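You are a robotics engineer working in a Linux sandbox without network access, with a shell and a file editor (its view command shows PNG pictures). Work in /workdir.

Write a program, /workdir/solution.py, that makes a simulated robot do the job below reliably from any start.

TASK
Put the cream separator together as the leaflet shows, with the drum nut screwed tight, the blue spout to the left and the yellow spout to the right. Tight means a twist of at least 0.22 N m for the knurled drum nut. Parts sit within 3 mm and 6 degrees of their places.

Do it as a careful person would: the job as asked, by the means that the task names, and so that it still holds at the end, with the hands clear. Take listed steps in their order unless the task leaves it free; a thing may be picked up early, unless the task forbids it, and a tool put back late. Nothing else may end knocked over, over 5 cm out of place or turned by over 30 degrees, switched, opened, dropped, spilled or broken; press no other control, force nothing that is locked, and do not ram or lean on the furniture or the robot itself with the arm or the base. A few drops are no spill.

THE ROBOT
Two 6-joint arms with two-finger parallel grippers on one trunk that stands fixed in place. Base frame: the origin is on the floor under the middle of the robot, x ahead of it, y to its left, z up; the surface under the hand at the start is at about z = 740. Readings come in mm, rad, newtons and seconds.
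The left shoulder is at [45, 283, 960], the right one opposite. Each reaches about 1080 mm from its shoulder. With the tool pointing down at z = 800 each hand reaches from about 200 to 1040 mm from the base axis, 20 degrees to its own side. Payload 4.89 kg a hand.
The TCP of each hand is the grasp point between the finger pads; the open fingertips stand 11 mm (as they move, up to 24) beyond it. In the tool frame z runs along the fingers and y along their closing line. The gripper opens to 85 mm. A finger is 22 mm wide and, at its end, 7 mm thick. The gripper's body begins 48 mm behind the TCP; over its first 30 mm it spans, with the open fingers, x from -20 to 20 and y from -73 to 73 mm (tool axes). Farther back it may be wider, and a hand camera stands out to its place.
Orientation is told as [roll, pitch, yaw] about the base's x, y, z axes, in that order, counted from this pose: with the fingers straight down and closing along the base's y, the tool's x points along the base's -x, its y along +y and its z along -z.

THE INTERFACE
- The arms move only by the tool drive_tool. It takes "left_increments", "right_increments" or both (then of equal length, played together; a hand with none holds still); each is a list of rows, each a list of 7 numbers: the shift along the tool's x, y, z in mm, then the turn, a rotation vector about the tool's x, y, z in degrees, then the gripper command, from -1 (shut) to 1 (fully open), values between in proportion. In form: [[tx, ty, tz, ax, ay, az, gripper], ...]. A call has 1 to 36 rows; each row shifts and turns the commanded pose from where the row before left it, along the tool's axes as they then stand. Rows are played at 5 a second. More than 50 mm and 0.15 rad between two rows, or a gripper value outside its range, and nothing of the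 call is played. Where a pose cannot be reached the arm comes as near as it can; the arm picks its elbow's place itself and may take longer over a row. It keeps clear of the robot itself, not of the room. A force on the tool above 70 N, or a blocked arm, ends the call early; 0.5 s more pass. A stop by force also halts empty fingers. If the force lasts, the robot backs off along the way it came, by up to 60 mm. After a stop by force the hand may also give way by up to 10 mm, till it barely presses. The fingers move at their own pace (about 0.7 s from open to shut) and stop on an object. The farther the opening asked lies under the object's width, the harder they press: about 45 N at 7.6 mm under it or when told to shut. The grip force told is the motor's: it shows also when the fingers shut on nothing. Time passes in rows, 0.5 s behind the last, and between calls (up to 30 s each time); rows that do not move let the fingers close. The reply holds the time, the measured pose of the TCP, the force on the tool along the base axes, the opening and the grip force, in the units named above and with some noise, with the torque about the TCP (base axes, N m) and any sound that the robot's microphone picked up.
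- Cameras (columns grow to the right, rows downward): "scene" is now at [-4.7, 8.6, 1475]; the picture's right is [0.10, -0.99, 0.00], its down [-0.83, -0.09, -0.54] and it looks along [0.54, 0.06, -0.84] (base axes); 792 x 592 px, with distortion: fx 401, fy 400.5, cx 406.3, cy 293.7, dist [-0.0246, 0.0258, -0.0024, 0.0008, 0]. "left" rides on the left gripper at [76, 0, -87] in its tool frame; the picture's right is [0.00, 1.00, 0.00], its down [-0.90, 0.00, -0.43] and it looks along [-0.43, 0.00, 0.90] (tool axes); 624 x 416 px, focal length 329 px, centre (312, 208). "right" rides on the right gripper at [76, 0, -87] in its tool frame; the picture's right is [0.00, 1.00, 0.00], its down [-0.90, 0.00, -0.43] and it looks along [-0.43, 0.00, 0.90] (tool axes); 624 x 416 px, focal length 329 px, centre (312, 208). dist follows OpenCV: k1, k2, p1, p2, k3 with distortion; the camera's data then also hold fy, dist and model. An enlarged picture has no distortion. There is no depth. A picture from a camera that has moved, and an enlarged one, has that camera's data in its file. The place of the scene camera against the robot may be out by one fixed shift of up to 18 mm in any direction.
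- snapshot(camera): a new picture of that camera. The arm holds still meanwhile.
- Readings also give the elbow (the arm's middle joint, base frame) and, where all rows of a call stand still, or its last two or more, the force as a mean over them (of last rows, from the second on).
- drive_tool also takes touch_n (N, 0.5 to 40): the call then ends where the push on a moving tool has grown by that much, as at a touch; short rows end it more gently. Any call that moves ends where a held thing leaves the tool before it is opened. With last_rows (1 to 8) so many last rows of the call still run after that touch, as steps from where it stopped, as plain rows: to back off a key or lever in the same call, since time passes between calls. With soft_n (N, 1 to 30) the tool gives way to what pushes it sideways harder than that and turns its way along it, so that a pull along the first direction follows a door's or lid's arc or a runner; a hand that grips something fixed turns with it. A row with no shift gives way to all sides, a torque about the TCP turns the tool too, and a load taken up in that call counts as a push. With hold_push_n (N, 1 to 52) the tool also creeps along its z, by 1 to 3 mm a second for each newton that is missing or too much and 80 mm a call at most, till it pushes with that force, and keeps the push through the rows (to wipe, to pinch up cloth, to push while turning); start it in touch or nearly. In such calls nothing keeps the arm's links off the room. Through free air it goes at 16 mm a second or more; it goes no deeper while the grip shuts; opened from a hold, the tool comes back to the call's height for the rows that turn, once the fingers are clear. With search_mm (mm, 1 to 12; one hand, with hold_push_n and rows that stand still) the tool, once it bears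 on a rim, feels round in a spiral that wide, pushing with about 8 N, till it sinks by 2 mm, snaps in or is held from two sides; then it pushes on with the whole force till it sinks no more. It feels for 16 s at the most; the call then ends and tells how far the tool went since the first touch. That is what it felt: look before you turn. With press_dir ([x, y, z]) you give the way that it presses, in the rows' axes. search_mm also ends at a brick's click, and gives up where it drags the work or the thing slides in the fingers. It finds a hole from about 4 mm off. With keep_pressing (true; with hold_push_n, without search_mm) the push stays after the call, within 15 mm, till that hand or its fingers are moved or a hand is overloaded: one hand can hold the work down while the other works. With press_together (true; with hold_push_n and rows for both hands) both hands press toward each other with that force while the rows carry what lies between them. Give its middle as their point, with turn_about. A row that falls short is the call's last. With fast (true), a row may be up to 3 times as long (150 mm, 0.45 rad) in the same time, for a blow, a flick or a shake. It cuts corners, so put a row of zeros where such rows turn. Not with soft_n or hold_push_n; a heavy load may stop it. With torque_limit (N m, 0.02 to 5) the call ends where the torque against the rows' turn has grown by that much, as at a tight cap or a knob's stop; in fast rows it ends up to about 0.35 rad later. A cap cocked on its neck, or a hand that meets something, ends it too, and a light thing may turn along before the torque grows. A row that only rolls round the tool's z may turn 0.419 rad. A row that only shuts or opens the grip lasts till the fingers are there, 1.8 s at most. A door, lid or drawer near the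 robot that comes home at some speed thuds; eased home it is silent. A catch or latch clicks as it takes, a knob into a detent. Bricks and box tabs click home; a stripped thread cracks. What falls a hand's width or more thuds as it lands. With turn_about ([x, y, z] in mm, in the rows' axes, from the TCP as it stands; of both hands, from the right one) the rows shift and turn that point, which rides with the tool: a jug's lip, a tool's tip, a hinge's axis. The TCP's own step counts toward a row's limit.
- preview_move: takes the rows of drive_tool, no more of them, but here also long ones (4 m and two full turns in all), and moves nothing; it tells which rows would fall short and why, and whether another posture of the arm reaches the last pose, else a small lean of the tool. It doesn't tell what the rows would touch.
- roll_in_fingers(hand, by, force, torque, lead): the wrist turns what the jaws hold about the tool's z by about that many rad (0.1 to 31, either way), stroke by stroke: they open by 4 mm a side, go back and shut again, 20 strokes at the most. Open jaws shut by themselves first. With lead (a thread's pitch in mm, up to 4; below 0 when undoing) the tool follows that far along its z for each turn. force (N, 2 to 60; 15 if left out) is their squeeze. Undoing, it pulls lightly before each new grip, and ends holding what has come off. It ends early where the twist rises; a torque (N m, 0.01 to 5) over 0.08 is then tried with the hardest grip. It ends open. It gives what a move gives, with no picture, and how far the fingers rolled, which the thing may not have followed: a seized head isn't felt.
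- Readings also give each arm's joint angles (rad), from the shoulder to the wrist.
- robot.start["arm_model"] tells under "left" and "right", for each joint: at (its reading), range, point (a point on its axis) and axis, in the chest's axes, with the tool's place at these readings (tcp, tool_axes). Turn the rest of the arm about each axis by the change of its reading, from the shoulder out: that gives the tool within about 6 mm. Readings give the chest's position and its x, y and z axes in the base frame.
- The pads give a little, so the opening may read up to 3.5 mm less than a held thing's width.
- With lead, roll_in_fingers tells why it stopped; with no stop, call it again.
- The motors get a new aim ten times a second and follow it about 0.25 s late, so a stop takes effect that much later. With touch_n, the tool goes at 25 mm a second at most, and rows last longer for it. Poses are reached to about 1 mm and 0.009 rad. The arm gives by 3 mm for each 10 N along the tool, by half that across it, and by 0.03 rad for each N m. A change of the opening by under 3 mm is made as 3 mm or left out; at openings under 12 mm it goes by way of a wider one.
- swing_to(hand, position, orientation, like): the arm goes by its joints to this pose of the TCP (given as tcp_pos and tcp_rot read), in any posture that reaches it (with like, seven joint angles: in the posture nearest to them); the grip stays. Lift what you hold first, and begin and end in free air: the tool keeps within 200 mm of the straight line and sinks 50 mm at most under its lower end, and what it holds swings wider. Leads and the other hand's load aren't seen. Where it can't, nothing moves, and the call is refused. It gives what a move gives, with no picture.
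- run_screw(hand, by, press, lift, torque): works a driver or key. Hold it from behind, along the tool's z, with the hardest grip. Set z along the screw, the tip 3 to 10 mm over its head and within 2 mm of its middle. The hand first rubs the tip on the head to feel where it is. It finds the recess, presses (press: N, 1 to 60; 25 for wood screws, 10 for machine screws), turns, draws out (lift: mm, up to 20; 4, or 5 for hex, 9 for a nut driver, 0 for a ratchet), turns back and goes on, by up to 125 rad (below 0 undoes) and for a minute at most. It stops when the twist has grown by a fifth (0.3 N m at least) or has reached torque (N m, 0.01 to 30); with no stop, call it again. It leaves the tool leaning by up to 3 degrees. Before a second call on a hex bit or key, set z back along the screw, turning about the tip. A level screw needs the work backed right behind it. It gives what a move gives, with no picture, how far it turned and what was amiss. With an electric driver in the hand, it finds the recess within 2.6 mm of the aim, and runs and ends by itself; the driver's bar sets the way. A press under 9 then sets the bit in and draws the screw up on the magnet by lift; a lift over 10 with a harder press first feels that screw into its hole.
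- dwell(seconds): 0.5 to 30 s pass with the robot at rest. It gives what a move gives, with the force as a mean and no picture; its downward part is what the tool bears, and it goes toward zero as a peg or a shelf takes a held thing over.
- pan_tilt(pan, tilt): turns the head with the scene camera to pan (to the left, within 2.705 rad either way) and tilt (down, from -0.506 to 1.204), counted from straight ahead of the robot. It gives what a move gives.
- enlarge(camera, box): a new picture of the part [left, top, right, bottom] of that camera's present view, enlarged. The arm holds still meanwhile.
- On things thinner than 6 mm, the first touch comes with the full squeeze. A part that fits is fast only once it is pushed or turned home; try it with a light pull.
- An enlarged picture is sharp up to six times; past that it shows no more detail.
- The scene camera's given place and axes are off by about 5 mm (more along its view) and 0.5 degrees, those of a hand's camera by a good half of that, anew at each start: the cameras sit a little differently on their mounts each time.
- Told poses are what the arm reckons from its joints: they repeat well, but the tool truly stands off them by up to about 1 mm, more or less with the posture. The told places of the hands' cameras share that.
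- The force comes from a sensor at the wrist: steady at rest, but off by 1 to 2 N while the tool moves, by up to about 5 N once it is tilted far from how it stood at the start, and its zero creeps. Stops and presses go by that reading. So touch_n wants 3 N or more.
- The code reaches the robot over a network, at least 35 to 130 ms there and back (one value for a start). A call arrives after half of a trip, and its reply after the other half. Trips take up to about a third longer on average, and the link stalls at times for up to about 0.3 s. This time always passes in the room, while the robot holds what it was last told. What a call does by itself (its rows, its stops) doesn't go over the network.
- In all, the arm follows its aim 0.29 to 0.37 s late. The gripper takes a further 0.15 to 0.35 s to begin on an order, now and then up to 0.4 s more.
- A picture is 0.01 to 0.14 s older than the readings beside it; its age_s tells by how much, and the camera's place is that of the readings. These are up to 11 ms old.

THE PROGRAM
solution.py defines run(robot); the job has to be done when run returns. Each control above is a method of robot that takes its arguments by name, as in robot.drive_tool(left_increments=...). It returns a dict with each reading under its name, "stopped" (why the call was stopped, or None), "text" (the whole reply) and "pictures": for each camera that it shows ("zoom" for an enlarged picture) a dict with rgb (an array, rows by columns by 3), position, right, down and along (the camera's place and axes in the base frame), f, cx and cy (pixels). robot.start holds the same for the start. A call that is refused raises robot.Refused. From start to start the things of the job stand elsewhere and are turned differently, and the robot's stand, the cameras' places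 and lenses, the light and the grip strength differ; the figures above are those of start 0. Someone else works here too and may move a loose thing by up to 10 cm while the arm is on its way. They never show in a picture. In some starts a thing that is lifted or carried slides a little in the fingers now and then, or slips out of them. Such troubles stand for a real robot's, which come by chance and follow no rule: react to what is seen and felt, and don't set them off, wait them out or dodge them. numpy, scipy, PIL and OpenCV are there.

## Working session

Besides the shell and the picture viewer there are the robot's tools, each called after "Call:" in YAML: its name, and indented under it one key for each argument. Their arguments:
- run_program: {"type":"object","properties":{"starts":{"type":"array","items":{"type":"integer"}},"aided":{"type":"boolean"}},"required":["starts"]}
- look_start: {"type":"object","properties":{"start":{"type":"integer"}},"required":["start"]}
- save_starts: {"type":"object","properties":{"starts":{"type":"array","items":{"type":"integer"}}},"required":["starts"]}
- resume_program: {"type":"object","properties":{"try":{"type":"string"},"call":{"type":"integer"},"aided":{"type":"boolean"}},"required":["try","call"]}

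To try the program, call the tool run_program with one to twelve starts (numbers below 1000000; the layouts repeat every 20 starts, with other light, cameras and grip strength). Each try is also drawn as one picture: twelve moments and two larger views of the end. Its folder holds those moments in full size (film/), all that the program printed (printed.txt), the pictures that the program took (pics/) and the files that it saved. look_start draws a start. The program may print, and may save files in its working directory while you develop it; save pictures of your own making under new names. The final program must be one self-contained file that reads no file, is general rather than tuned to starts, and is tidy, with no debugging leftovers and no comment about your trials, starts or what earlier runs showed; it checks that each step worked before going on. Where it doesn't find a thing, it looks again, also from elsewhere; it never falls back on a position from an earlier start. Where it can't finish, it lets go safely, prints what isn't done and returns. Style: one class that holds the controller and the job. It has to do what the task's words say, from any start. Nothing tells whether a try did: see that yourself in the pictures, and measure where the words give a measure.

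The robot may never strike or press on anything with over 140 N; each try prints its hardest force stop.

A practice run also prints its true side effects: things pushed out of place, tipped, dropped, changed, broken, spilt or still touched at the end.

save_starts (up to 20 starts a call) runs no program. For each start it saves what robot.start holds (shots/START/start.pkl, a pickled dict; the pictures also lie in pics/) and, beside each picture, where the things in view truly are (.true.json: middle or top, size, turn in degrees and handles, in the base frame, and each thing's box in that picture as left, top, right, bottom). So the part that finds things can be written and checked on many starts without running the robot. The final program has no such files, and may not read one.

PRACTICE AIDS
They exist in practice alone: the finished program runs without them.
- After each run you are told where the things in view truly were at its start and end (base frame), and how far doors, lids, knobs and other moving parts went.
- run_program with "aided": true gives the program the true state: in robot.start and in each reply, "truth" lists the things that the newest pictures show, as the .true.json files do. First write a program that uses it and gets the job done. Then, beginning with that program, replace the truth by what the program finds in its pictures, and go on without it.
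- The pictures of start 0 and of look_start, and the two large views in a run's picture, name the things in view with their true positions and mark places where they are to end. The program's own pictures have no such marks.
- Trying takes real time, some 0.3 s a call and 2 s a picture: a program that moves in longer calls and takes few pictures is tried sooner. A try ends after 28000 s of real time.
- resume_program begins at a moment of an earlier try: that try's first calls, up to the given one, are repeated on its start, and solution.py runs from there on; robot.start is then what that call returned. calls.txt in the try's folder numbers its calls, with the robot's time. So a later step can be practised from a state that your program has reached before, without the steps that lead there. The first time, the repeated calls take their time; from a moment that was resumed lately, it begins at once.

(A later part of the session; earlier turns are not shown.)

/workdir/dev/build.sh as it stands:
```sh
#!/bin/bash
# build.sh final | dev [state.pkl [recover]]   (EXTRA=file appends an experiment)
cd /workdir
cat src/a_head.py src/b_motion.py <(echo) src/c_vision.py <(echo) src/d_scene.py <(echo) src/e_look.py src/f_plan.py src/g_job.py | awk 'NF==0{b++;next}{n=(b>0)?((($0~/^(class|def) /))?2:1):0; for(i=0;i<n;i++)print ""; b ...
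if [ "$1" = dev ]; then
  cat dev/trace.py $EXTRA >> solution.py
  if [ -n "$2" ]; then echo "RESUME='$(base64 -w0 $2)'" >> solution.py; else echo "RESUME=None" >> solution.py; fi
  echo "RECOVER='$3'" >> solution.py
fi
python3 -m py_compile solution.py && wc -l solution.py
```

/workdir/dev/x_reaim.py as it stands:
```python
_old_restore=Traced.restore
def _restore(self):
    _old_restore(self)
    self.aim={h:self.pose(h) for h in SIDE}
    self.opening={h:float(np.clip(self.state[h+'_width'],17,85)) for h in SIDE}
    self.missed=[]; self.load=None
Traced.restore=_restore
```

Call:
run_program:
  starts: [1045,1051,1048,1042]
  aided: true

```text
start 1045: the program ran to its end; ended at 746 s after 361 calls; force stops 0; side effects: none; picture: runs/057_start1045/film.png
truly, at the start (base frame, mm): separator motor middle [520.0, 150.0, 792.0], turned -90.0 degrees; drum base middle [368.0, -38.0, 799.0], turned -90.0 degrees; rubber seal middle [332.0, 220.0, 759.0], turned -95.0 degrees; cone disc middle [471.0, 5.0, 753.0], turned -85.0 degrees; cone disc middle [550.0, -17.0, 753.0], turned -95.0 degrees; cone disc middle [501.0, -164.0, 753.0], turned -87.0 degrees; cone disc middle [669.0, 109.0, 753.0], turned -98.0 degrees; cone disc middle [664.0, 8.0, 753.0], turned -98.0 degrees; cone disc middle [622.0, -120.0, 753.0], turned -25.0 degrees; parting disc middle [436.0, -373.0, 755.0], turned 139.0 degrees; drum hood middle [607.0, -349.0, 786.0], turned -91.0 degrees; skim milk spout middle [373.0, 514.0, 777.0], turned 82.0 degrees; cream spout middle [383.0, -204.0, 763.0], turned -92.0 degrees; float chamber middle [533.0, 371.0, 771.0], turned -89.0 degrees; float middle [691.0, 214.0, 752.0], turned -46.0 degrees; milk bowl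 middle [625.0, 568.0, 781.0], turned 91.0 degrees
truly, at the end (base frame, mm): separator motor middle [520.0, 150.0, 792.0], turned -90.0 degrees; drum base middle [520.0, 150.0, 873.0], turned -89.0 degrees; rubber seal middle [521.0, 149.0, 825.0], turned -108.0 degrees; cone disc middle [520.0, 150.0, 840.0], turned -82.0 degrees; cone disc middle [520.0, 150.0, 856.0], turned -94.0 degrees; cone disc middle [520.0, 150.0, 880.0], turned -86.0 degrees; cone disc middle [520.0, 150.0, 848.0], turned -99.0 degrees; cone disc middle [519.0, 150.0, 864.0], turned -97.0 degrees; cone disc middle [520.0, 150.0, 872.0], turned -24.0 degrees; skim milk spout middle [521.0, 179.0, 875.0], turned 90.0 degrees; cream spout middle [521.0, 121.0, 907.0], turned -89.0 degrees; float chamber middle [519.0, 150.0, 941.0], turned -89.0 degrees; float middle [520.0, 151.0, 953.0], turned -46.0 degrees; milk bowl middle [519.0, 150.0, 1005.0], turned 91.0 degrees; milk stopper middle [519.0, 150.0, 1023.0], turned -99.0 degrees; knurled drum nut middle [520.0, 150.0, 927.0], turned -48.0 degrees
[332s c186]    STOP stopped in row 5 (right hand): the held thing left the tool; the commanded pose is now the measured 
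Trouble: stopped in row 5 (right hand): the held thing left the tool; the commanded pose is now the measured one.
The separator is assembled.
[746s c361] end

start 1051: the program ran to its end; ended at 727 s after 357 calls; force stops 0; side effects: none; picture: runs/057_start1051/film.png
truly, at the start (base frame, mm): separator motor middle [452.0, 115.0, 792.0], turned 175.0 degrees; drum base middle [336.0, -54.0, 799.0], turned -93.0 degrees; rubber seal middle [293.0, 132.0, 759.0], turned -88.0 degrees; cone disc middle [486.0, -23.0, 753.0], turned -82.0 degrees; cone disc middle [458.0, -102.0, 753.0], turned 96.0 degrees; cone disc middle [455.0, -180.0, 753.0], turned -90.0 degrees; cone disc middle [608.0, 79.0, 753.0], turned -141.0 degrees; cone disc middle [588.0, -54.0, 753.0], turned -153.0 degrees; cone disc middle [624.0, -166.0, 753.0], turned -85.0 degrees; parting disc middle [548.0, -308.0, 755.0], turned 36.0 degrees; drum hood middle [445.0, -267.0, 786.0], turned -86.0 degrees; skim milk spout middle [409.0, 531.0, 777.0], turned 105.0 degrees; cream spout middle [306.0, -220.0, 763.0], turned -96.0 degrees; float chamber middle [489.0, 291.0, 771.0], turned -92.0 degrees; float middle [366.0, 315.0, 752.0], turned -91.0 degrees; milk bowl middle [630.0, 526.0, 781.0], turned -160.0 degrees
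truly, at the end (base frame, mm): separator motor middle [451.0, 112.0, 792.0], turned -90.0 degrees; drum base middle [451.0, 112.0, 873.0], turned -89.0 degrees; rubber seal middle [451.0, 112.0, 825.0], turned -57.0 degrees; cone disc middle [452.0, 111.0, 848.0], turned -141.0 degrees; skim milk spout middle [452.0, 140.0, 875.0], turned 90.0 degrees; cream spout middle [451.0, 83.0, 907.0], turned -90.0 degrees; float chamber middle [451.0, 111.0, 941.0], turned -92.0 degrees; milk bowl middle [451.0, 112.0, 1005.0], turned -160.0 degrees; milk stopper middle [451.0, 112.0, 1023.0], turned -89.0 degrees; drying board middle [292.0, 164.0, 751.0], turned -88.0 degrees
The separator is assembled.
[727s c357] end

start 1048: the program ran to its end; ended at 806 s after 369 calls; force stops 0; side effects: none; picture: runs/057_start1048/film.png
truly, at the start (base frame, mm): separator motor middle [509.0, -9.0, 792.0], turned 88.0 degrees; drum base middle [341.0, -187.0, 799.0], turned 88.0 degrees; rubber seal middle [341.0, 99.0, 759.0], turned -87.0 degrees; cone disc middle [499.0, -161.0, 753.0], turned -68.0 degrees; cone disc middle [694.0, -69.0, 753.0], turned -121.0 degrees; cone disc middle [618.0, -540.0, 753.0], turned 111.0 degrees; cone disc middle [607.0, -136.0, 753.0], turned -86.0 degrees; cone disc middle [511.0, -430.0, 753.0], turned 173.0 degrees; cone disc middle [619.0, -347.0, 753.0], turned -113.0 degrees; parting disc middle [625.0, -225.0, 755.0], turned -66.0 degrees; drum hood middle [471.0, -282.0, 786.0], turned -151.0 degrees; skim milk spout middle [426.0, 377.0, 777.0], turned -67.0 degrees; cream spout middle [377.0, -457.0, 763.0], turned -104.0 degrees; float chamber middle [522.0, 162.0, 771.0], turned -97.0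 degrees; float middle [643.0, 214.0, 752.0], turned 0.0 degrees; milk bowl middle [687.0, 368.0, 781.0], turned 90.0 degrees
truly, at the end (base frame, mm): separator motor middle [510.0, -5.0, 792.0], turned -91.0 degrees; drum base middle [510.0, -5.0, 873.0], turned 90.0 degrees; rubber seal middle [510.0, -6.0, 825.0], turned -84.0 degrees; cone disc middle [510.0, -5.0, 840.0], turned -71.0 degrees; cone disc middle [510.0, -5.0, 848.0], turned -84.0 degrees; parting disc middle [510.0, -5.0, 890.0], turned -66.0 degrees; skim milk spout middle [511.0, 24.0, 875.0], turned 90.0 degrees; cream spout middle [510.0, -34.0, 907.0], turned -90.0 degrees; float chamber middle [510.0, -5.0, 941.0], turned -97.0 degrees; float middle [511.0, -5.0, 953.0], turned -16.0 degrees; milk bowl middle [510.0, -5.0, 1005.0], turned 90.0 degrees; milk stopper middle [511.0, -5.0, 1023.0], turned -87.0 degrees; knurled drum nut middle [510.0, -5.0, 927.0], turned 120.0 degrees; drying board middle [339.0, 130.0, 751.0], turned -87.0 degrees
The separator is assembled.
[806s c369] end

start 1042: the program ran to its end; ended at 744 s after 358 calls; force stops 0; side effects: none; picture: runs/057_start1042/film.png
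truly, at the start (base frame, mm): separator motor middle [557.0, 90.0, 792.0], turned 177.0 degrees; drum base middle [340.0, -84.0, 799.0], turned -91.0 degrees; rubber seal middle [301.0, 125.0, 759.0], turned -92.0 degrees; cone disc middle [451.0, -63.0, 753.0], turned -83.0 degrees; cone disc middle [447.0, -149.0, 753.0], turned -78.0 degrees; cone disc middle [452.0, -239.0, 753.0], turned -84.0 degrees; cone disc middle [561.0, -52.0, 753.0], turned -90.0 degrees; cone disc middle [597.0, -136.0, 753.0], turned -89.0 degrees; cone disc middle [549.0, -226.0, 753.0], turned -91.0 degrees; parting disc middle [588.0, -325.0, 755.0], turned -100.0 degrees; drum hood middle [421.0, -418.0, 786.0], turned -78.0 degrees; skim milk spout middle [329.0, 410.0, 777.0], turned 94.0 degrees; cream spout middle [321.0, -247.0, 763.0], turned -88.0 degrees; float chamber middle [538.0, 306.0, 771.0], turned -107.0 degrees; float middle [397.0, 156.0, 752.0], turned -44.0 degrees; milk bowl middle [520.0, 528.0, 781.0], turned 9.0 degrees
truly, at the end (base frame, mm): separator motor middle [556.0, 89.0, 792.0], turned -90.0 degrees; cone disc middle [557.0, 90.0, 848.0], turned -80.0 degrees; skim milk spout middle [556.0, 118.0, 875.0], turned 90.0 degrees; cream spout middle [558.0, 59.0, 907.0], turned -89.0 degrees; float chamber middle [556.0, 89.0, 941.0], turned -107.0 degrees; milk bowl middle [556.0, 89.0, 1005.0], turned 8.0 degrees; milk stopper middle [556.0, 89.0, 1023.0], turned -92.0 degrees; knurled drum nut middle [556.0, 90.0, 927.0], turned -163.0 degrees; drying board middle [303.0, 157.0, 751.0], turned -92.0 degrees
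The separator is assembled.
[744s c358] end
```

```bash
cd /workdir; ls runs/057_start1045/state_* | head -5; for s in 1051 1048 1042; do echo == $s; grep -n "face_motor\|measure_motor\|STOP" runs/057_start$s/log.txt | cut -c1-200 | head -12; done; sed -n 60,70p runs/049_start1045/calls.txt | cut -c1-150; echo; sed -n 60,70p runs/057_start1045/calls.txt | cut -c1-150; sed -n 116,130p runs/049_start1045/calls.txt | cut -c1-150
```

```text
runs/057_start1045/state_c0049.pkl
runs/057_start1045/state_c0065.pkl
runs/057_start1045/state_c0081.pkl
runs/057_start1045/state_c0097.pkl
runs/057_start1045/state_c0113.pkl
== 1051
8:[107s c61]   measure_motor [234.76] -> None <motor [451.7 113.6 740. ] h-124.7 l0.0 m1.26>| true-est [0.3 0.4 0. ] yaw-125.0 tilt0{'left': array([451.7, 113.6]), 'right': array([452.2, 113.7])} 
10:[128s c73]   measure_motor [-90.00] -> None <motor [451.4 111.9 740. ] h-89.9 l0.0 m1.26>| true-est [-0.4  0.1  0. ] yaw-90.0 tilt0{'left': array([451.4, 111.9]), 'right': array([451.9, 112. ])} 
11:[128s c73]   face_motor  -> None <motor [451.4 111.9 740. ] h-89.9 l0.0 m1.26>| true-est [-0.4  0.1  0. ] yaw-90.0 tilt0{'left': array([451.4, 111.9]), 'right': array([451.9, 112. ])} 
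122:[540s c251]    STOP the twist at the wrist rose to the torque asked for
== 1048
8:[109s c60]   measure_motor [27.86] -> None <motor [509.7  -7.6 740. ] h27.3 l0.0 m1.20>| true-est [ 1.3 -0.4  0. ] yaw28.0 tilt0{'left': array([510.2,  -7.9]), 'right': array([509.7,  -7.6])} 
10:[134s c72]   measure_motor [-32.68] -> None <motor [509.6  -6.8 740. ] h-33.6 l0.0 m1.20>| true-est [ 1.4 -0.2  0. ] yaw-33.0 tilt0{'left': array([510.1,  -7.1]), 'right': array([509.6,  -6.8])} 
12:[159s c84]   measure_motor [-90.00] -> None <motor [509.   -5.3 740. ] h-90.9 l0.0 m1.20>| true-est [1.  0.3 0. ] yaw-91.0 tilt0{'left': array([509.5,  -5.6]), 'right': array([509. ,  -5.3])} 
13:[159s c84]   face_motor  -> None <motor [509.   -5.3 740. ] h-90.9 l0.0 m1.20>| true-est [1.  0.3 0. ] yaw-91.0 tilt0{'left': array([509.5,  -5.6]), 'right': array([509. ,  -5.3])} cpu2.4
126:[601s c263]    STOP the twist at the wrist rose to the torque asked for
== 1042
10:[112s c64]   measure_motor [236.99] -> None <motor [556.7  89.9 740. ] h-122.6 l0.0 m1.25>| true-est [0.3 0.1 0. ] yaw-123.0 tilt0{'left': array([556.7,  89.9]), 'right': array([556.7,  89.6])} 
12:[133s c76]   measure_motor [-90.00] -> None <motor [556.5  89.1 740. ] h-89.8 l0.0 m1.25>| true-est [-0.5 -0.1  0. ] yaw-90.0 tilt0{'left': array([556.5,  89.1]), 'right': array([556.6,  88.8])} 
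13:[133s c76]   face_motor  -> None <motor [556.5  89.1 740. ] h-89.8 l0.0 m1.25>| true-est [-0.5 -0.1  0. ] yaw-90.0 tilt0{'left': array([556.5,  89.1]), 'right': array([556.6,  88.8])} 
124:[554s c252]    STOP the twist at the wrist rose to the torque asked for
60 98.8 s drive_tool
61 102.1 s drive_tool
62 103.4 s drive_tool
63 105.3 s drive_tool
64 107.5 s drive_tool
65 107.6 s enlarge
66 107.8 s preview_move
67 113.4 s drive_tool
68 113.5 s enlarge
69 115.6 s drive_tool
70 117.5 s drive_tool

60 102.3 s drive_tool
61 105.8 s drive_tool
62 107.1 s drive_tool
63 109.1 s drive_tool
64 111.2 s drive_tool
65 111.3 s enlarge
66 111.7 s preview_move
67 117.5 s drive_tool
68 117.5 s enlarge
69 119.8 s drive_tool
70 121.5 s drive_tool
116 196.7 s drive_tool
117 203.3 s drive_tool
118 206.7 s drive_tool
119 207.8 s drive_tool
120 211.0 s drive_tool
121 212.5 s drive_tool
122 217.4 s drive_tool
123 217.5 s snapshot
124 217.6 s snapshot
125 219.9 s drive_tool
126 220.0 s snapshot
127 220.1 s snapshot
128 222.4 s drive_tool
129 222.5 s snapshot
130 222.6 s snapshot
```

```bash
cd /workdir && EXTRA=dev/x_reaim.py dev/build.sh dev runs/057_start1045/state_c0065.pkl recover && cat runs/049_start1045/printed.txt | head
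```

```text
1872 solution.py
Trouble: stopped in row 7 (left hand): the held thing left the tool; the commanded pose is now the measured one.
Trouble: the seal does not go onto its seat.
Trouble: stopped in row 5 (left hand): the held thing left the tool; the commanded pose is now the measured one.
Trouble: the seal could not be gripped.
Trouble: the seal could not be gripped.
Trouble: the seal could not be gripped.
Trouble: the seal could not be gripped.
Trouble: the seal could not be gripped.
Trouble: the seal could not be gripped.
Stopped: the seal could not be gripped. Not fitted: seal, disc, disc, disc, disc, disc, disc, parting disc, hood, nut, blue spout, yellow spout, chamber, float, bowl, stopper.
```

Call:
resume_program:
  try: "049_start1045"
  call: 121
  aided: true

```text
start 1045: the program ran to its end; ended at 869 s after 300 calls; force stops 0; side effects: none; picture: runs/058_start1045/film.png
truly, at the start (base frame, mm): separator motor middle [520.0, 150.0, 792.0], turned -90.0 degrees; drum base middle [368.0, -38.0, 799.0], turned -90.0 degrees; rubber seal middle [332.0, 220.0, 759.0], turned -95.0 degrees; cone disc middle [471.0, 5.0, 753.0], turned -85.0 degrees; cone disc middle [550.0, -17.0, 753.0], turned -95.0 degrees; cone disc middle [501.0, -164.0, 753.0], turned -87.0 degrees; cone disc middle [669.0, 109.0, 753.0], turned -98.0 degrees; cone disc middle [664.0, 8.0, 753.0], turned -98.0 degrees; cone disc middle [622.0, -120.0, 753.0], turned -25.0 degrees; parting disc middle [436.0, -373.0, 755.0], turned 139.0 degrees; drum hood middle [607.0, -349.0, 786.0], turned -91.0 degrees; skim milk spout middle [373.0, 514.0, 777.0], turned 82.0 degrees; cream spout middle [383.0, -204.0, 763.0], turned -92.0 degrees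; float chamber middle [533.0, 371.0, 771.0], turned -89.0 degrees; float middle [691.0, 214.0, 752.0], turned -46.0 degrees; milk bowl middle [625.0, 568.0, 781.0], turned 91.0 degrees
truly, at the end (base frame, mm): separator motor middle [520.0, 150.0, 792.0], turned -90.0 degrees; drum base middle [520.0, 150.0, 873.0], turned -89.0 degrees; rubber seal middle [520.0, 149.0, 825.0], turned 116.0 degrees; cone disc middle [520.0, 150.0, 840.0], turned -82.0 degrees; cone disc middle [520.0, 150.0, 856.0], turned -94.0 degrees; cone disc middle [519.0, 150.0, 880.0], turned -87.0 degrees; cone disc middle [520.0, 150.0, 848.0], turned -99.0 degrees; cone disc middle [520.0, 150.0, 864.0], turned -97.0 degrees; cone disc middle [520.0, 150.0, 872.0], turned -25.0 degrees; skim milk spout middle [520.0, 178.0, 875.0], turned 90.0 degrees; cream spout middle [520.0, 121.0, 907.0], turned -91.0 degrees; float chamber middle [520.0, 150.0, 941.0], turned -89.0 degrees; float middle [520.0, 149.0, 953.0], turned -46.0 degrees; milk bowl middle [521.0, 150.0, 1005.0], turned 91.0 degrees; milk stopper middle [520.0, 150.0, 1023.0], turned -95.0 degrees; knurled drum nut middle [520.0, 150.0, 927.0], turned -47.0 degrees
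[284s c99]   set_down  -> None  
The separator is assembled.
[869s c365] end
```

```bash
cd /workdir; head -45 runs/058_start1045/log.txt | cut -c1-230
```

```text
[212s c65] ===== recover 
[246s c82]   locate  -> <stopper [338.3 306.2 745.5] h0.0 l0.0 m1.24>  v032_locate_stopper 
[246s c82]   verify [<stopper [338.7 306.7 746. ] h0.0 l0.0 m0.92>] -> None  
[246s c82]   take_stock  -> None blue(370,484)1.34 disc(472,4)1.33 disc(550,-17)1.32 yell(384,-175)1.31 disc(501,-165)1.29 disc(622,-120)1.29 disc(664,7)1.27 disc(669,109)1.26 cham(533,370)1.26 hood(607,-349)1.23 nut(358,101)1.22 
[249s c84]   inspect [base, -0.05] -> <base [519.7 150.1 814.3] h-90.0 l0.1 m1.08> | true-est [-0.6  0.8 -0.8] yaw-90.0 tilt0 v033_inspect_base 
[249s c84] ===== install seal
[249s c85]   plan_seating [<seal [476.7 627.7 756. ] h0.0 l0.0 m1.16>] -> <way yaw-75 lean50 hold t-50 w5.5 usual out0> left 
[256s c87]   locate  -> <seal [469.6 633.8 740.1] h0.0 l0.0 m0.92> | true-est [ 0.4  0.2 -0.1] yaw94.0 tilt0 v034_locate_seal 
[256s c87]   plan_seating [<seal [469.6 633.8 740.1] h0.0 l0.0 m1.16>] -> None left 
[256s c88]   plan_shift [<seal [469.6 633.8 740.1] h0.0 l0.0 m1.16>, -15] -> <way yaw-0 lean0 hold t0 w7 [  0.  -34.7  25.5] out0> left 
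[262s c90]   locate  -> <seal [469.7 634.1 740. ] h0.0 l0.0 m0.92> | true-est [ 0.3 -0.1 -0. ] yaw94.0 tilt0 v035_locate_seal 
[267s c92]   feel free at [469.5 668.8 765.5] vs goal [-0.2  0.  -0. ] F[0.1, 0.1, -0.2] w22.8
[267s c93]   gauge m0.89 d_in_tool [0.4 0.3 0.5] [ 0. -0. -0.] | true-est [ 0.7 -0.4  0.4] yaw94.0 tilt0 v036_gauge_seal
[269s c94]   grip [left, 0] -> 7.60  
[280s c97]   feel touch at [360.4   9.4 766.3] vs goal [ 0.7 -0.3  6.7] F[0.3, -0.2, -0.3] w7.6
[281s c98]   grip [left, 23] -> 23.60  
[284s c99]   set_down  -> None  
[284s c100]   plan_seating [<seal [360.7 -25.3 740. ] h-0.1 l0.0>] -> <way yaw-30 lean50 hold t-50 w5.5 usual out0> left 
[289s c102]   locate  -> <seal [360.5 -25.1 740.1] h-0.1 l0.0 m1.03> | true-est [ 0.5  0.1 -0.1] yaw97.0 tilt0 v037_locate_seal 
[293s c104]   feel free at [388.4   0.1 765.2] vs goal [0.  0.2 0.4] F[-2.5, 3.5, -2.2] w16.4
[293s c105]   gauge m0.92 d_in_tool [0.2 0.3 0.2] [-0. -0. -0.] | true-est [ 0.6 -0.3 -0.1] yaw97.0 tilt0 v038_gauge_seal
[295s c106]   grip [left, 0] -> 5.60  
[300s c109]   gauge m0.93 d_in_tool [-1.9  0.7 -3.2] [ 3.   1.4 -1.3] | true-est [-0.  -0.8 -0.8] yaw118.0 tilt0 v039_gauge_seal
[308s c111]   feel touch at [537.1 180.4 850.2] vs goal [-0.4 -0.3  9.9] F[-1.6, 3.8, -1.3] w5.6
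[309s c112]   grip [left, 13] -> 12.80  
[315s c115]   inspect [seal, -17.57] -> <seal [519.4 149.1 823.2] h0.0 l0.1 m0.66> | true-est [-0.4 -0.1 -1.2] yaw116.0 tilt0 v040_inspect_seal 
[315s c115] ===== install disc
[315s c116]   plan_seating [<disc [472.    3.7 740. ] h0.0 l0.0 m1.33>] -> <way yaw-0 lean0 hold t0 w30.5 usual out0> left 
[320s c118]   locate  -> <disc [471.2   4.3 740. ] h0.0 l0.0 m0.88> | true-est [-0.2  0.7 -0.5] yaw-85.0 tilt0 v041_locate_disc 
[324s c120]   feel free at [471.    4.4 783.7] vs goal [-0.2  0.1 -0.5] F[-0.2, -0.1, -0.2] w48.0
[324s c121]   gauge m0.94 d_in_tool [0.2 0.2 0.5] [-0. -0. -0.] | true-est [0.  0.5 0. ] yaw-85.0 tilt0 v042_gauge_disc
[326s c122]   grip [left, 0] -> 30.80  
[331s c125]   gauge m0.89 d_in_tool [0.1 0.  0.9] [ 0. -0.  0.] | true-est [ 0.1 -0.5  0.4] yaw-85.0 tilt0 v043_gauge_disc
[338s c127]   feel touch at [519.8 150.  885. ] vs goal [0.1 0.  7. ] F[-0.3, 0.1, 1.0] w30.8
[340s c128]   grip [left, 42] -> 41.60  
[344s c131]   inspect [disc, 0.11] -> <disc [520.3 149.7 826.2] h0.0 l0.4 m0.72> | true-est [-0.2  0.3  0.3] yaw-83.0 tilt0 v044_inspect_disc 
[344s c131] ===== install disc
[344s c132]   plan_seating [<disc [669.1 109.3 740. ] h0.0 l0.0 m1.26>] -> <way yaw-0 lean0 hold t0 w30.5 usual out0> left 
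[348s c134]   locate  -> <disc [669.  108.8 740. ] h0.0 l0.0 m0.92> | true-est [-0.   0.2 -0.5] yaw-98.0 tilt0 v045_locate_disc 
[352s c136]   feel free at [669.4 108.9 784.2] vs goal [0.4 0.1 0. ] F[0.1, -0.2, 0.2] w48.0
[352s c137]   gauge m0.95 d_in_tool [0.3 0.2 0.6] [ 0. -0.  0.] | true-est [0.3 0.  0.1] yaw-98.0 tilt0 v046_gauge_disc
[354s c138]   grip [left, 0] -> 30.80  
[359s c141]   gauge m0.87 d_in_tool [0.3 0.1 0.9] [-0. -0.  0.] | true-est [-0.6  0.1  0.9] yaw-98.0 tilt0 v047_gauge_disc
[367s c143]   feel touch at [521.  150.4 885. ] vs goal [0.5 0.4 7. ] F[-0.5, 0.0, 0.5] w30.8
[368s c144]   grip [left, 42] -> 42.40  
```

```bash
cd /workdir && cat src/c_vision.py
```

```text
    # ------------------------------------------------------------------ geometry

    @staticmethod
    def turn(axis, angle):
        return Rotation.from_euler(axis, angle, degrees=True).as_matrix()

    @staticmethod
    def wrap(angle, period=360):
        return (angle + period / 2) % period - period / 2

    @staticmethod
    def heading(rot):
        return np.degrees(np.arctan2(rot[1, 0], rot[0, 0]))

    @staticmethod
    def lean(rot):
        return np.degrees(np.arccos(np.clip(rot[2, 2], -1, 1)))

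    @staticmethod
    def circle(radius, height, angles):
        """Points round a part's axis; the arguments broadcast against each other."""
        radius, height, angles = np.broadcast_arrays(radius, height, np.radians(angles))
        return np.stack([radius * np.cos(angles), radius * np.sin(angles), height], -1)

    @staticmethod
    def tip(width):
        """How far the fingertips stand beyond the TCP at an opening."""
        return np.sqrt(57.5 ** 2 - (width / 2 - 5.5) ** 2) - 33

    def tool(self, yaw=0.0, tilt=0.0):
        """Orientation of a tool that points down; tilt leans the fingers away from the camera."""
        return self.turn('z', yaw) @ self.turn('y', -tilt) @ TOOL_DOWN

    @staticmethod
    def size(name):
        """A part's radius and height."""
        return np.max(PARTS[name].body, 0)

    def middle(self, thing):
        return thing.pos + thing.rot[:, 2] * self.size(thing.name)[1] / 2

    def overturned(self, thing):
        """A part whose two faces look alike, taken to lie the other way up."""
        return Record(**{**vars(thing), 'pos': 2 * self.middle(thing) - thing.pos,
                         'rot': thing.rot @ self.turn('x', 180)})

    def bottom(self, thing):
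        """The height of a part's lowest point."""
        return TABLE + self.over_table(self.surface(thing))

    def finger_boxes(self, width):
        """One finger as boxes (x, y and z ranges in the tool frame); the other mirrors it."""
        gap, tip = width / 2, self.tip(width)
        return [((-11, 11), (gap, gap + 7.5), (tip - 12, tip)),
                ((-11, 11), (gap, gap + 14), (tip - 38, tip - 12)),
                ((-14, 14), (gap + 3, gap + 32), (tip - 56, tip - 38)),
                ((-19, 19), (min(gap + 3, 14), 62 + gap / 4), (-85, tip - 56))]

    # ------------------------------------------------------------------ pictures

    def make_view(self, hand, picture, tcp, width):
        """A picture with its camera's corrected place; what the fingers hide is blanked."""
        left, _, right = np.linalg.svd(np.array([picture[k] for k in ('right', 'down', 'along')]).T)
        tool = left @ right @ CAMERA_AXES.T
        view = Record(hand=hand, image=picture['rgb'].astype(np.float32), f=picture['f'],
                      centre=np.array([picture['cx'], picture['cy']]), tool=(tcp, tool))
        self.mount(view, self.offsets[hand])
        hidden = np.zeros(view.image.shape[:2], np.uint8)
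        for box in self.finger_boxes(width):
            corners = np.stack(np.meshgrid(*box), -1).reshape(-1, 3)
            for side in (1, -1):
                outline = self.project(view, tcp + (corners * [1, side, 1]) @ tool.T)
                cv2.fillConvexPoly(hidden, cv2.convexHull(outline.astype(np.int32)), 1)
        margin = 1 + 2 * int(view.f / 160)
        view.image[cv2.dilate(hidden, np.ones((margin, margin), np.uint8)) > 0] = np.nan
        return view

    @staticmethod
    def mount(view, offset):
        """Corrects a view for how its camera sits on the hand (shift in mm, turn in mrad)."""
        tcp, tool = view.tool
        view.origin = tcp + tool @ (CAMERA_PLACE + offset[:3])
        view.axes = tool @ CAMERA_AXES @ Rotation.from_rotvec(offset[3:] * 1e-3).as_matrix()

    @staticmethod
    def project(view, points):
        local = (points - view.origin) @ view.axes
        return local[..., :2] / np.maximum(local[..., 2:], 5) * view.f + view.centre

    def sample(self, view, points, image=None):
        """Colours at a 2-D array of points; NaN where the view doesn't show them."""
        pixels = (self.project(view, points) - 0.5).astype(np.float32)
        return cv2.remap(view.image if image is None else image, pixels, None, cv2.INTER_LINEAR,
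                         borderValue=(np.nan,) * 3)

    @staticmethod
    @cache
    def field(name):
        """The signed distance from a part's half section, at 4 cells a mm from 60 mm below it."""
        section = np.zeros((960, 620), np.uint8)
        cv2.fillPoly(section, [np.int32((np.array(PARTS[name].body) + [0, 60]) * 4)], 1)
        return np.float32(distance_transform_edt(1 - section) - distance_transform_edt(section)) / 4

    def outside(self, name, points):
        """How far points in a part's frame lie outside its body."""
        radius, height = np.hypot(points[..., 0], points[..., 1]), points[..., 2] + 60
        column, row = np.minimum(radius, 154), np.clip(height, 0, 239)
        return (self.field(name)[(row * 4).astype(int), (column * 4).astype(int)]
                + np.hypot(radius - column, height - row))

    def exposed(self, name, points, eye):
        """Which points of a part its own body doesn't hide from an eye; all in the part's frame."""
        rays = eye - points
        rays /= np.linalg.norm(rays, axis=-1, keepdims=True)
        steps = np.arange(1.5, min(2 * self.size(name).max(), 130), dtype=np.float32)[:, None]
        path = np.float32(points[..., None, :]) + np.float32(rays[..., None, :]) * steps
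        return self.outside(name, path).min(-1) > -0.4

    # ------------------------------------------------------------------ finding parts

    def candidates(self, name, view, pos, rot, reach, step, count=1):
        """The places in the plane of a part's foot where its rings match a picture best."""
        scale = view.f / np.linalg.norm(pos - view.origin)
        image = cv2.GaussianBlur(view.image, (0, 0), max(0.4 * step * scale, 0.5))
        half = int(reach / step)
        match = seen = 0
        for height in {z for _, z in PARTS[name].rings}:
            radii = [r / step for r, z in PARTS[name].rings if z == height]
            rim = int(max(radii)) + 2
            line = np.arange(-half - rim, half + rim + 1) * step
            plane = np.stack(np.broadcast_arrays(line[None], line[:, None], height), -1)
            patch = self.sample(view, pos + plane @ rot.T, image)
            gy, gx = np.gradient(patch, axis=(0, 1))
            xx, yy, xy = (gx * gx).sum(-1), (gy * gy).sum(-1), (gx * gy).sum(-1)
            power = xx + yy + 40
            y, x = np.mgrid[-rim:rim + 1, -rim:rim + 1]
            ring = sum(np.clip(1 - abs(np.hypot(x, y) - r), 0, 1) / (2 * np.pi * r) for r in radii)
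            twice = 2 * np.arctan2(y, x)
            along, across, valid = (
                cv2.filter2D(np.nan_to_num(field).astype(np.float32), -1,
                             (ring * kernel).astype(np.float32))[rim:-rim, rim:-rim]
                for field, kernel in (((xx - yy) / power, np.cos(twice)),
                                      (2 * xy / power, np.sin(twice)), (np.isfinite(power), 1)))
            match, seen = match + along + across, seen + valid
        match = match / np.maximum(seen, 0.6 * len(PARTS[name].rings)) / PARTS[name].plain
        rows, columns = np.nonzero(match == maximum_filter(match, int(15 / step)))
        best = np.argsort(-match[rows, columns])[:count]
        return [(match[i, j], pos + rot @ [(j - half) * step, (i - half) * step, 0])
                for i, j in zip(rows[best], columns[best])]

    def outline(self, name, eye, whole):
        """The curves of a part that show as edges: points, tangents and which of them an eye sees.

        These are the rings of an upright part, or else (whole) all its corners and both flanks.
        """
        body = np.array(PARTS[name].body)
        rings = body[body[:, 0] > 0] if whole else np.array(PARTS[name].rings)
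        angles = np.arange(0, 360, 3.0)
        points = self.circle(rings[:, :1], rings[:, 1:], angles)
        tangents = self.circle(1, 0 * rings[:, 1:], angles + 90)
        real = np.ones(points.shape[:2], bool)
        if whole:
            sides = np.roll(body, -1, 0) - body
            lengths = np.linalg.norm(sides, axis=1) * (sides[:, 1] > 0)
            ends = np.r_[0, np.cumsum(lengths)]
            marks = (np.arange(120) + 0.5) / 120 * ends[-1]
            side = np.searchsorted(ends, marks) - 1
            share = (marks - ends[side]) / lengths[side]
            radius, height = (body[side] + sides[side] * share[:, None]).T
            slope = sides[side, 0] / sides[side, 1]
            cosine = (radius + slope * (eye[2] - height)) / np.hypot(*eye[:2])
            flank = np.arccos(cosine.clip(-1, 1))
            angles = np.degrees(np.arctan2(eye[1], eye[0]) + [[1], [-1]] * flank)
            points = np.vstack([points, self.circle(radius, height, angles)])
            tangents = np.vstack([tangents, self.circle(slope, 1, angles)])
            real = np.vstack([real, [abs(cosine) < 1] * 2])
        return points, tangents, real & self.exposed(name, points, eye)

    def edges(self, name, view, pos, rot, window, whole=False):
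        """The edges in a picture that lie within a window (mm) of a part's outline."""
        points, tangents, shown = self.outline(name, (view.origin - pos) @ rot, whole)
        pixels = self.project(view, pos + points @ rot.T)
        tangent = self.project(view, pos + (points + 0.01 * tangents) @ rot.T) - pixels
        normal = tangent[..., ::-1] * [1, -1] / (np.linalg.norm(tangent, axis=-1)[..., None] + 1e-9)
        scale = view.f / np.maximum((pos + points @ rot.T - view.origin) @ view.axes[:, 2], 5)
        pitch = np.maximum(window * scale, 1.2) / 10
        steps = np.arange(-16, 17)
        probes = pixels[:, :, None] + normal[:, :, None] * (pitch[..., None] * steps)[..., None]
        colours = cv2.remap(view.image, (probes - 0.5).astype(np.float32).reshape(-1, 33, 2), None,
                            cv2.INTER_LINEAR, borderValue=(np.nan,) * 3).reshape(-1, 120, 33, 3)
        slope = gaussian_filter(colours, (0, 0.7, 1.5, 0), order=(0, 0, 1, 0), truncate=3,
                                mode=('nearest', 'wrap', 'nearest', 'nearest'))[:, :, 5:-5]
        slope = np.linalg.norm(slope, axis=-1) / pitch[..., None]
        shown &= np.isfinite(slope).all(-1)
        slope = np.nan_to_num(slope)
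        peaks = (slope[..., 1:-1] > slope[..., :-2]) & (slope[..., 1:-1] >= slope[..., 2:])
        merit = peaks * np.sqrt(slope[..., 1:-1]) * np.exp(-(steps[6:-6] / 12) ** 2)
        best = merit.argmax(-1)[..., None]
        before, peak, after = (np.take_along_axis(slope, best + k, -1)[..., 0] for k in range(3))
        shift = best[..., 0] - 10 + (after - before) / (2 * (2 * peak - before - after) + 1e-9)
        found = shown & peaks.any(-1) & (peak > 1.5)
        return Record(view=view, points=points[found], normal=normal[found], scale=scale[found],
                      pixels=(pixels + normal * (pitch * shift)[..., None])[found],
                      weight=np.sqrt(peak / (peak + 8))[found], shown=shown.sum(), total=shown.size)

    def misfit(self, edges, pos, rot):
        """How far (mm) each edge lies from its ring."""
        gaps = self.project(edges.view, pos + edges.points @ rot.T) - edges.pixels
        return (gaps * edges.normal).sum(-1) / edges.scale

    def agreement(self, name, view, pos, rot, whole):
        """Near 1 where the visible outline of a part has a picture's edges right on it."""
        found = self.edges(name, view, pos, rot, 1.2, whole)
        hits = found.weight @ (abs(self.misfit(found, pos, rot)) < 0.2 + 0.4 / found.scale)
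        if whole:
            return hits / max(found.shown, 150) / 0.75
        return hits / max(found.shown, found.total / 4) / PARTS[name].plain

    def fit(self, name, views, pos, rot, play, frame=None, whole=False, windows=(2.0, 1.2, 0.8)):
        """Fits a part's outline to pictures, and tells how well it matches them.

        play: how far the pose may be off, as shifts and turns in frame, which is a pose too.
        """
        play = np.array(play, float)
        pivot, axes = frame or (pos, LEVEL)

        def moved(change):
            change = change * play
            spin = Rotation.from_rotvec(np.radians(axes @ change[3:])).as_matrix()
            return pivot + spin @ (pos - pivot) + axes @ change[:3], spin @ rot

        def residuals(change):
            pose = moved(change)
            gaps = np.concatenate([self.misfit(e, *pose) * e.weight for e in found]) / (window / 6)
            return np.concatenate([np.sign(gaps) * np.sqrt(np.log1p(gaps ** 2)), 3 * change])

        fits, loose = [], np.eye(6)[(play > 0.6 * windows[0]) & (len(views) == 1)]
        for change in [np.zeros(6)] + [sign * axis for axis in loose for sign in (1, -1)]:
            for window in windows:
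                found = [self.edges(name, view, *moved(change), window, whole) for view in views]
                change = least_squares(residuals, change, x_scale=1 / np.maximum(play, 0.1),
                                       max_nfev=15).x
            seen = Record(name=name)
            seen.pos, seen.rot = moved(change)
            seen.match = (np.mean([self.agreement(name, view, seen.pos, seen.rot, whole)
                                   for view in views]) - 0.01 * change @ change)
            fits.append(seen)
            if seen.match > 0.85:
                break
        return max(fits, key=lambda seen: seen.match)
```

```bash
cd /workdir && cat src/d_scene.py
```

```text
    def tint_match(self, colours, hand, colour):
        """0 to 1: how much pixels look like a named colour."""
        ratio = np.log((colours + 5) / (self.cloth[hand] + 5))
        look = np.stack([ratio.mean(-1), ratio[..., 0] - ratio[..., 1],
                         ratio[..., 2] - ratio[..., 1]], -1)
        usual, spread = COLOURS[colour]
        return 1 / (1 + ((((look - usual) / spread) ** 2).sum(-1) / 6) ** 2)

    def likeness(self, name, view, pos, rot=LEVEL):
        """0 to 1: how well the colours in a picture go with a part at this pose."""
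        eye, shares = (view.origin - pos) @ rot, []
        for radius, height, colour in PARTS[name].tints:
            points = self.circle(radius, height, np.arange(0, 360, 10.0))
            colours = self.sample(view, (pos + points @ rot.T)[None])[0]
            shown = np.isfinite(colours[:, 0]) & self.exposed(name, points, eye)
            if shown.sum() > 4:
                shares.append(np.median(self.tint_match(colours[shown], view.hand, colour)))
        return np.mean(shares) if shares else 0.0

    def aligned(self, thing, view, span=180):
        """A part's rotation with its x along the tube, lugs or notches that a picture shows.

        span: how far that may be from the present x. Within a small span, one notch is enough.
        """
        angles = np.arange(0, 360, 0.5)
        eye, contrast = (view.origin - thing.pos) @ thing.rot, []
        for radius, height, half in PARTS[thing.name].bar:
            across = np.degrees(half * np.linspace(-1.9, 1.9, 20) / radius)
            points = self.circle(radius, height, angles[:, None] + across)
            colours = self.sample(view, thing.pos + points @ thing.rot.T)
            one = colours[:, 5:8].mean(1) - colours[:, 2:5].mean(1)
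            other = colours[:, 12:15].mean(1) - colours[:, 15:18].mean(1)
            bar = np.sqrt(np.maximum((one * other).sum(-1), 0))
            if 'spout' in thing.name:
                bar *= self.tint_match(colours[:, 6:14].mean(1), view.hand, thing.name.split()[0])
            contrast.append(np.nan_to_num(bar) * self.exposed(thing.name, points[:, 10] + UP, eye))
        contrast = gaussian_filter1d(np.mean(contrast, 0), 1.5, mode='wrap')
        ends = [0] if 'spout' in thing.name else [0, 360]
        joint = sum(np.sqrt(np.roll(maximum_filter(contrast, 7, mode='wrap'), end)) for end in ends)
        joint = gaussian_filter1d(joint, 3, mode='wrap') * (abs(self.wrap(angles)) <= span)
        near = joint.argmax() + np.arange(-12, 13)
        peaks = [contrast[(near + end) % 720] for end in ends]
        if span < 90:
            peaks = [peak for peak in peaks if peak.max() >= 0.4 * np.max(peaks)]
        if min(map(max, peaks)) < 6:
            return None
        peaks = [np.maximum(peak - 0.5 * peak.max(), 0) for peak in peaks]
        return thing.rot @ self.turn('z', np.mean([peak @ near / peak.sum() / 2 for peak in peaks]))

    def along_tube(self, spout, views):
        """A spout's rotation by the first view that shows its tube."""
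        turns = (self.aligned(spout, view) for view in views)
        return next((rot for rot in turns if rot is not None), spout.rot)

    def label_side(self, motor, views):
        """The motor's rotation with its y pointing away from the green label."""
        greens = []
        for middle in (-90, 90):
            points = self.circle(np.array([[75.5], [73], [70.5]]), np.array([[28], [38], [48]]),
                                 middle + np.arange(-20, 21, 2.0))
            shares = []
            for view in views:
                eye = (view.origin - motor.pos) @ motor.rot
                colours = self.sample(view, motor.pos + points @ motor.rot.T)
                shown = np.isfinite(colours[..., 0]) & self.exposed('motor', points, eye)
                shares += list(self.tint_match(colours[shown], view.hand, 'green'))
            greens.append(np.mean(shares) if len(shares) > 20 else 0.15)
        return motor.rot if greens[0] > greens[1] else motor.rot @ self.turn('z', 180)

    def conflicts(self, name, pos, view, others):
        """Whether a part seen at pos would stand in another one or be hidden by it."""
        radius, height = self.size(name)
        top = pos + height * UP
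        for other in others:
            other_radius, other_height = self.size(other.name)
            if np.linalg.norm((other.pos - pos)[:2]) < 0.7 * (radius + other_radius):
                return True
            rise = max(other.pos[2] + other_height - top[2], 0) / (view.origin[2] - top[2])
            sight = top + (view.origin - top) * np.linspace(0, rise, 20)[:, None]
            if np.linalg.norm((sight - other.pos)[:, :2], axis=1).min() < other_radius:
                return True
        return False

    def identify(self, views, names, known):
        """Finds the named parts upright on the table in survey pictures, away from known things."""
        ranked, found = [], []
        for name in dict.fromkeys(names):
            options = []
            for view in views:
                below = np.r_[view.origin[:2] + [30, 0], TABLE + PARTS[name].rests[0]]
                for score, pos in self.candidates(name, view, below, LEVEL, 310, 1.5, 16):
                    options.append((score * self.likeness(name, view, pos), pos, view))
            for score, pos, view in options:
                second = [s for s, p, v in options if v is not view and np.linalg.norm(p - pos) < 7]
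                ranked.append((score + 0.25 * min(max(second, default=0), score), name, pos, view))
        # The stopper's head looks like the hole in any disc, so it comes last.
        ranked.sort(key=lambda option: (option[1] == 'stopper', -option[0]))
        for score, name, pos, view in ranked:
            wanted = score > 0.62 and sum(thing.name == name for thing in found) < names.count(name)
            mistaken = any(thing.name == name and np.linalg.norm(thing.pos - pos) < 10
                           for thing in self.mistaken)
            if wanted and not mistaken and not self.conflicts(name, pos, view, known + found):
                thing = Record(name=name, pos=pos, rot=LEVEL, match=score)
                if 'spout' in name:
                    thing.rot = self.along_tube(thing, [view] + views)
                found.append(thing)
        return found

    @staticmethod
    def table_grid(xs, ys):
        return np.stack(np.broadcast_arrays(xs[:, None], ys[None], TABLE), -1)

    @staticmethod
    def largest(mask, kernel):
        """The largest patch of a mask, without its thin parts."""
        patches, _ = label(cv2.morphologyEx(np.uint8(mask), cv2.MORPH_OPEN, np.ones(kernel)))
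        return patches == 1 + np.bincount(patches.ravel(), minlength=2)[1:].argmax()

    def trace_table(self, views):
        """The table's front, back, right and left edge."""
        xs, ys = np.arange(100, 1100, 5.0), np.arange(-900, 1000, 5.0)
        colours = [np.nan_to_num(self.sample(view, self.table_grid(xs, ys))) for view in views]
        cloth = np.any([self.tint_match(seen, view.hand, 'cloth') > 0.5
                        for seen, view in zip(colours, views)], 0)
        top = self.largest(cloth, (7, 7))
        xs, ys = xs[top.sum(1) > 20], ys[top.sum(0) > 20]
        if len(xs) < 80 or len(ys) < 160:
            raise RuntimeError('the table was not found')
        return xs[0], xs[-1], ys[0], ys[-1]

    def trace_leaflet(self, views):
        """The front, right and left end of the leaflet: its foot is a long, sharp step to white."""
        xs, ys = np.arange(600, 880, 2.0), np.arange(-650, 750, 5.0)
        plane = self.table_grid(xs, ys)
        light = np.log([self.sample(view, plane).mean(-1) + 5 for view in views])
        steps = light[:, 4:] - light[:, :-4]
        step = np.nansum(steps, 0) / np.maximum(np.isfinite(steps).sum(0), 1)
        rows, columns = np.nonzero(self.largest(maximum_filter(step, (3, 1)) > 0.25, (1, 15)))
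        if len(rows) == 0 or np.ptp(ys[columns]) < 300:
            return self.leaflet
        return xs[rows.min()] + 10, ys[columns.min()] - 8, ys[columns.max()] + 8

    def suspects(self, name, views):
        """Spots on the table where pictures show something that no known thing accounts for."""
        front, back, right, left = self.edges_of_table
        plane = self.table_grid(np.arange(front + 20, back - 15, 4.0),
                                np.arange(right + 15, left - 12, 4.0))
        shapes = [self.surface(thing)[:, :3] for thing in self.stack + self.loose]
        shapes += [self.circle(62, TABLE, np.arange(0, 360, 20)) + [x, y, 0] for x, y in self.board]
        if self.leaflet:
            foot, *ends = self.leaflet
            shapes.append(np.array([(foot + x, y, TABLE + z) for y in ends
                                    for x, z in ((-15, 0), (55, 270), (190, 0))]))
        busy = seen = 0
        for view in views:
            known = np.zeros(view.image.shape[:2], np.uint8)
            for shape in shapes:
                cv2.fillConvexPoly(known, cv2.convexHull(np.int32(self.project(view, shape))), 1)
            image = cv2.GaussianBlur(view.image, (0, 0), 0.8)
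            slopes = np.gradient(np.log(image + 20), axis=(0, 1))
            slope = np.sqrt(np.square(slopes).sum((0, -1)))
            tint = self.tint_match(np.nan_to_num(image), view.hand, PARTS[name].tints[0][2])
            marks = np.float32(np.clip(slope / 0.06 - 0.5, 0, 1) * (0.3 + tint))
            marks[cv2.dilate(known, np.ones((13, 13))) > 0] = np.nan
            marks = self.sample(view, plane, cv2.blur(marks, (3, 3)))
            busy, seen = busy + np.nan_to_num(marks), seen + np.isfinite(marks)
        busy = gaussian_filter(busy / np.maximum(seen, 1), max(self.size(name)) / 12 + 2)
        peaks = (busy == maximum_filter(busy, 25)) & (busy > 0.02)
        return plane[peaks][np.argsort(-busy[peaks])[:4]]

    def matcher(self, name, view, point, places):
        """A function that rates, for a part's rotation, each of the places for its middle."""
        shrink = max(max(self.size(name)) / 45, 0.8) * view.f / np.linalg.norm(point - view.origin)
        image = cv2.resize(view.image, None, fx=1 / shrink, fy=1 / shrink,
                           interpolation=cv2.INTER_AREA)
        gy, gx = np.nan_to_num(np.gradient(image, axis=(0, 1)))
        xx, yy, xy = (gx * gx).sum(-1), (gy * gy).sum(-1), (gx * gy).sum(-1)
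        directions = (xx - yy + 2j * xy) / (xx + yy + 40)
        known = np.zeros(directions.shape, np.uint8)
        for thing in self.stack + self.loose:
            eye = (view.origin - thing.pos) @ thing.rot
            points, _, shown = self.outline(thing.name, eye, False)
            for pixel in self.project(view, thing.pos + points[shown] @ thing.rot.T) / shrink:
                cv2.circle(known, np.int32(pixel), 1, 1, -1)
        directions[known > 0] *= 0.3
        spectrum = np.fft.fft2(gaussian_filter(directions, 1.0))

        def cells(pixels):
            return tuple((np.round(pixels / shrink).astype(int) % spectrum.shape[::-1]).T[::-1])

        def rate(rot):
            pos = point - rot[:, 2] * self.size(name)[1] / 2
            points, tangents, shown = self.outline(name, (view.origin - pos) @ rot, True)
            pixels, ahead = (self.project(view, pos + curve[shown] @ rot.T)
                             for curve in (points, points + 0.01 * tangents))
            pattern = np.zeros(spectrum.shape, complex)
            pattern[cells(pixels - shrink / 2)] = -np.exp(2j * np.angle((ahead - pixels) @ [1, 1j]))
            match = np.fft.ifft2(spectrum * np.conj(np.fft.fft2(pattern))).real
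            return match[shifts] / max(np.count_nonzero(pattern), 1) ** 0.7

        shifts = cells(self.project(view, places) - self.project(view, point))
        return rate

    def scan(self, name, views, point, reach):
        """The poses near a point in which a part, whichever way up, matches pictures best."""
        lines = [np.arange(-half, half, max(max(self.size(name)) / 40, 1.5)) for half in reach]
        places = point + np.stack(np.meshgrid(*lines), -1).reshape(-1, 3)
        matchers = [self.matcher(name, view, point, places) for view in views]
        options, best = [], []
        for lean in range(0, 181, 12):
            for bearing in np.linspace(0, 360, int(30 * np.sin(np.radians(lean))) + 1, False):
                rot = self.turn('z', bearing) @ self.turn('y', lean)
                option = Record(name=name, pos=-rot[:, 2] * self.size(name)[1] / 2, rot=rot)
                above = places[:, 2] + self.bottom(option) > TABLE - 4
                match = sum(rate(rot) for rate in matchers) * above
                option.pos, option.match = option.pos + places[match.argmax()], match.max()
                options.append(option)
        for option in sorted(options, key=lambda option: -option.match):
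            if all(option.rot[:, 2] @ other.rot[:, 2] < 0.94 for other in best):
                best.append(option)
        return best[:6]

    def overlaps(self, thing):
        """Whether a part at this pose would be a known thing over again, or stick in one."""
        points = self.surface(thing)[:, :3]
        gaps = np.min([self.distance(other, points) for other in self.stack + self.loose], 0)
        sunk = self.bottom(thing) < TABLE - 5
        return sunk or np.median(gaps) < 1.2 or np.percentile(gaps, 10) < -2

    def recognise(self, name, views, point):
        """The pose of a part that lies anyhow near a point, from close pictures, or None."""
        point = self.middle(self.scan(name, views, point, (45, 45, 30))[0])
        fits = []
        for seen in self.scan(name, views, point, (25, 25, 20)):
            for play, windows in ((6, (5.0, 3.0, 2.0)), (2, (2.0, 1.2, 0.8))):
                seen = self.fit(name, views, seen.pos, seen.rot, [play] * 6,
                                (self.middle(seen), LEVEL), True, windows)
            fits += [seen] if seen.match > 0.55 and not self.overlaps(seen) else []
        if not fits:
            return None
        seen = max(fits, key=lambda seen: seen.match)
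        if name in ('nut', 'seal') and self.lean(seen.rot) > 100:
            seen = self.overturned(seen)
        if 'spout' in name:
            seen.rot = self.along_tube(seen, views)
        if self.bottom(seen) < TABLE + 1.5:
            seen.pos[2] += TABLE - self.bottom(seen)
        return seen

    def calibrate(self, views, pos):
        """Finds how a hand's camera sits, and the motor's place, from views of the motor."""
        places = [self.candidates('motor', view, pos, LEVEL, 25, 0.8)[0][1] for view in views]
        state = np.r_[np.zeros(6), pos[:2]]

        def residuals(state):
            for view in views:
                self.mount(view, state[:6])
            gaps = [self.misfit(e, np.r_[state[6:], TABLE], LEVEL) * e.weight for e in found]
            return np.concatenate(gaps + [state[:6] * 0.1])

        for softness in (1.0, 0.3, 0.2):
            places = [self.fit('motor', [view], place, LEVEL, (3, 3, 3, 0, 0, 0)).pos
                      for view, place in zip(views, places)]
            found = [self.edges('motor', v, place, LEVEL, 1.0) for v, place in zip(views, places)]
            state = least_squares(residuals, state, loss='soft_l1', f_scale=softness).x
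            places = [np.r_[state[6:], TABLE]] * len(views)
        return state[:6], places[0], np.median(abs(residuals(state)))

    def table_colour(self, views):
        plane = self.table_grid(np.arange(290, 660, 5.0), np.arange(-450, 620, 5.0))
        return np.nanmedian([self.sample(view, plane) for view in views], (0, 1, 2))
```

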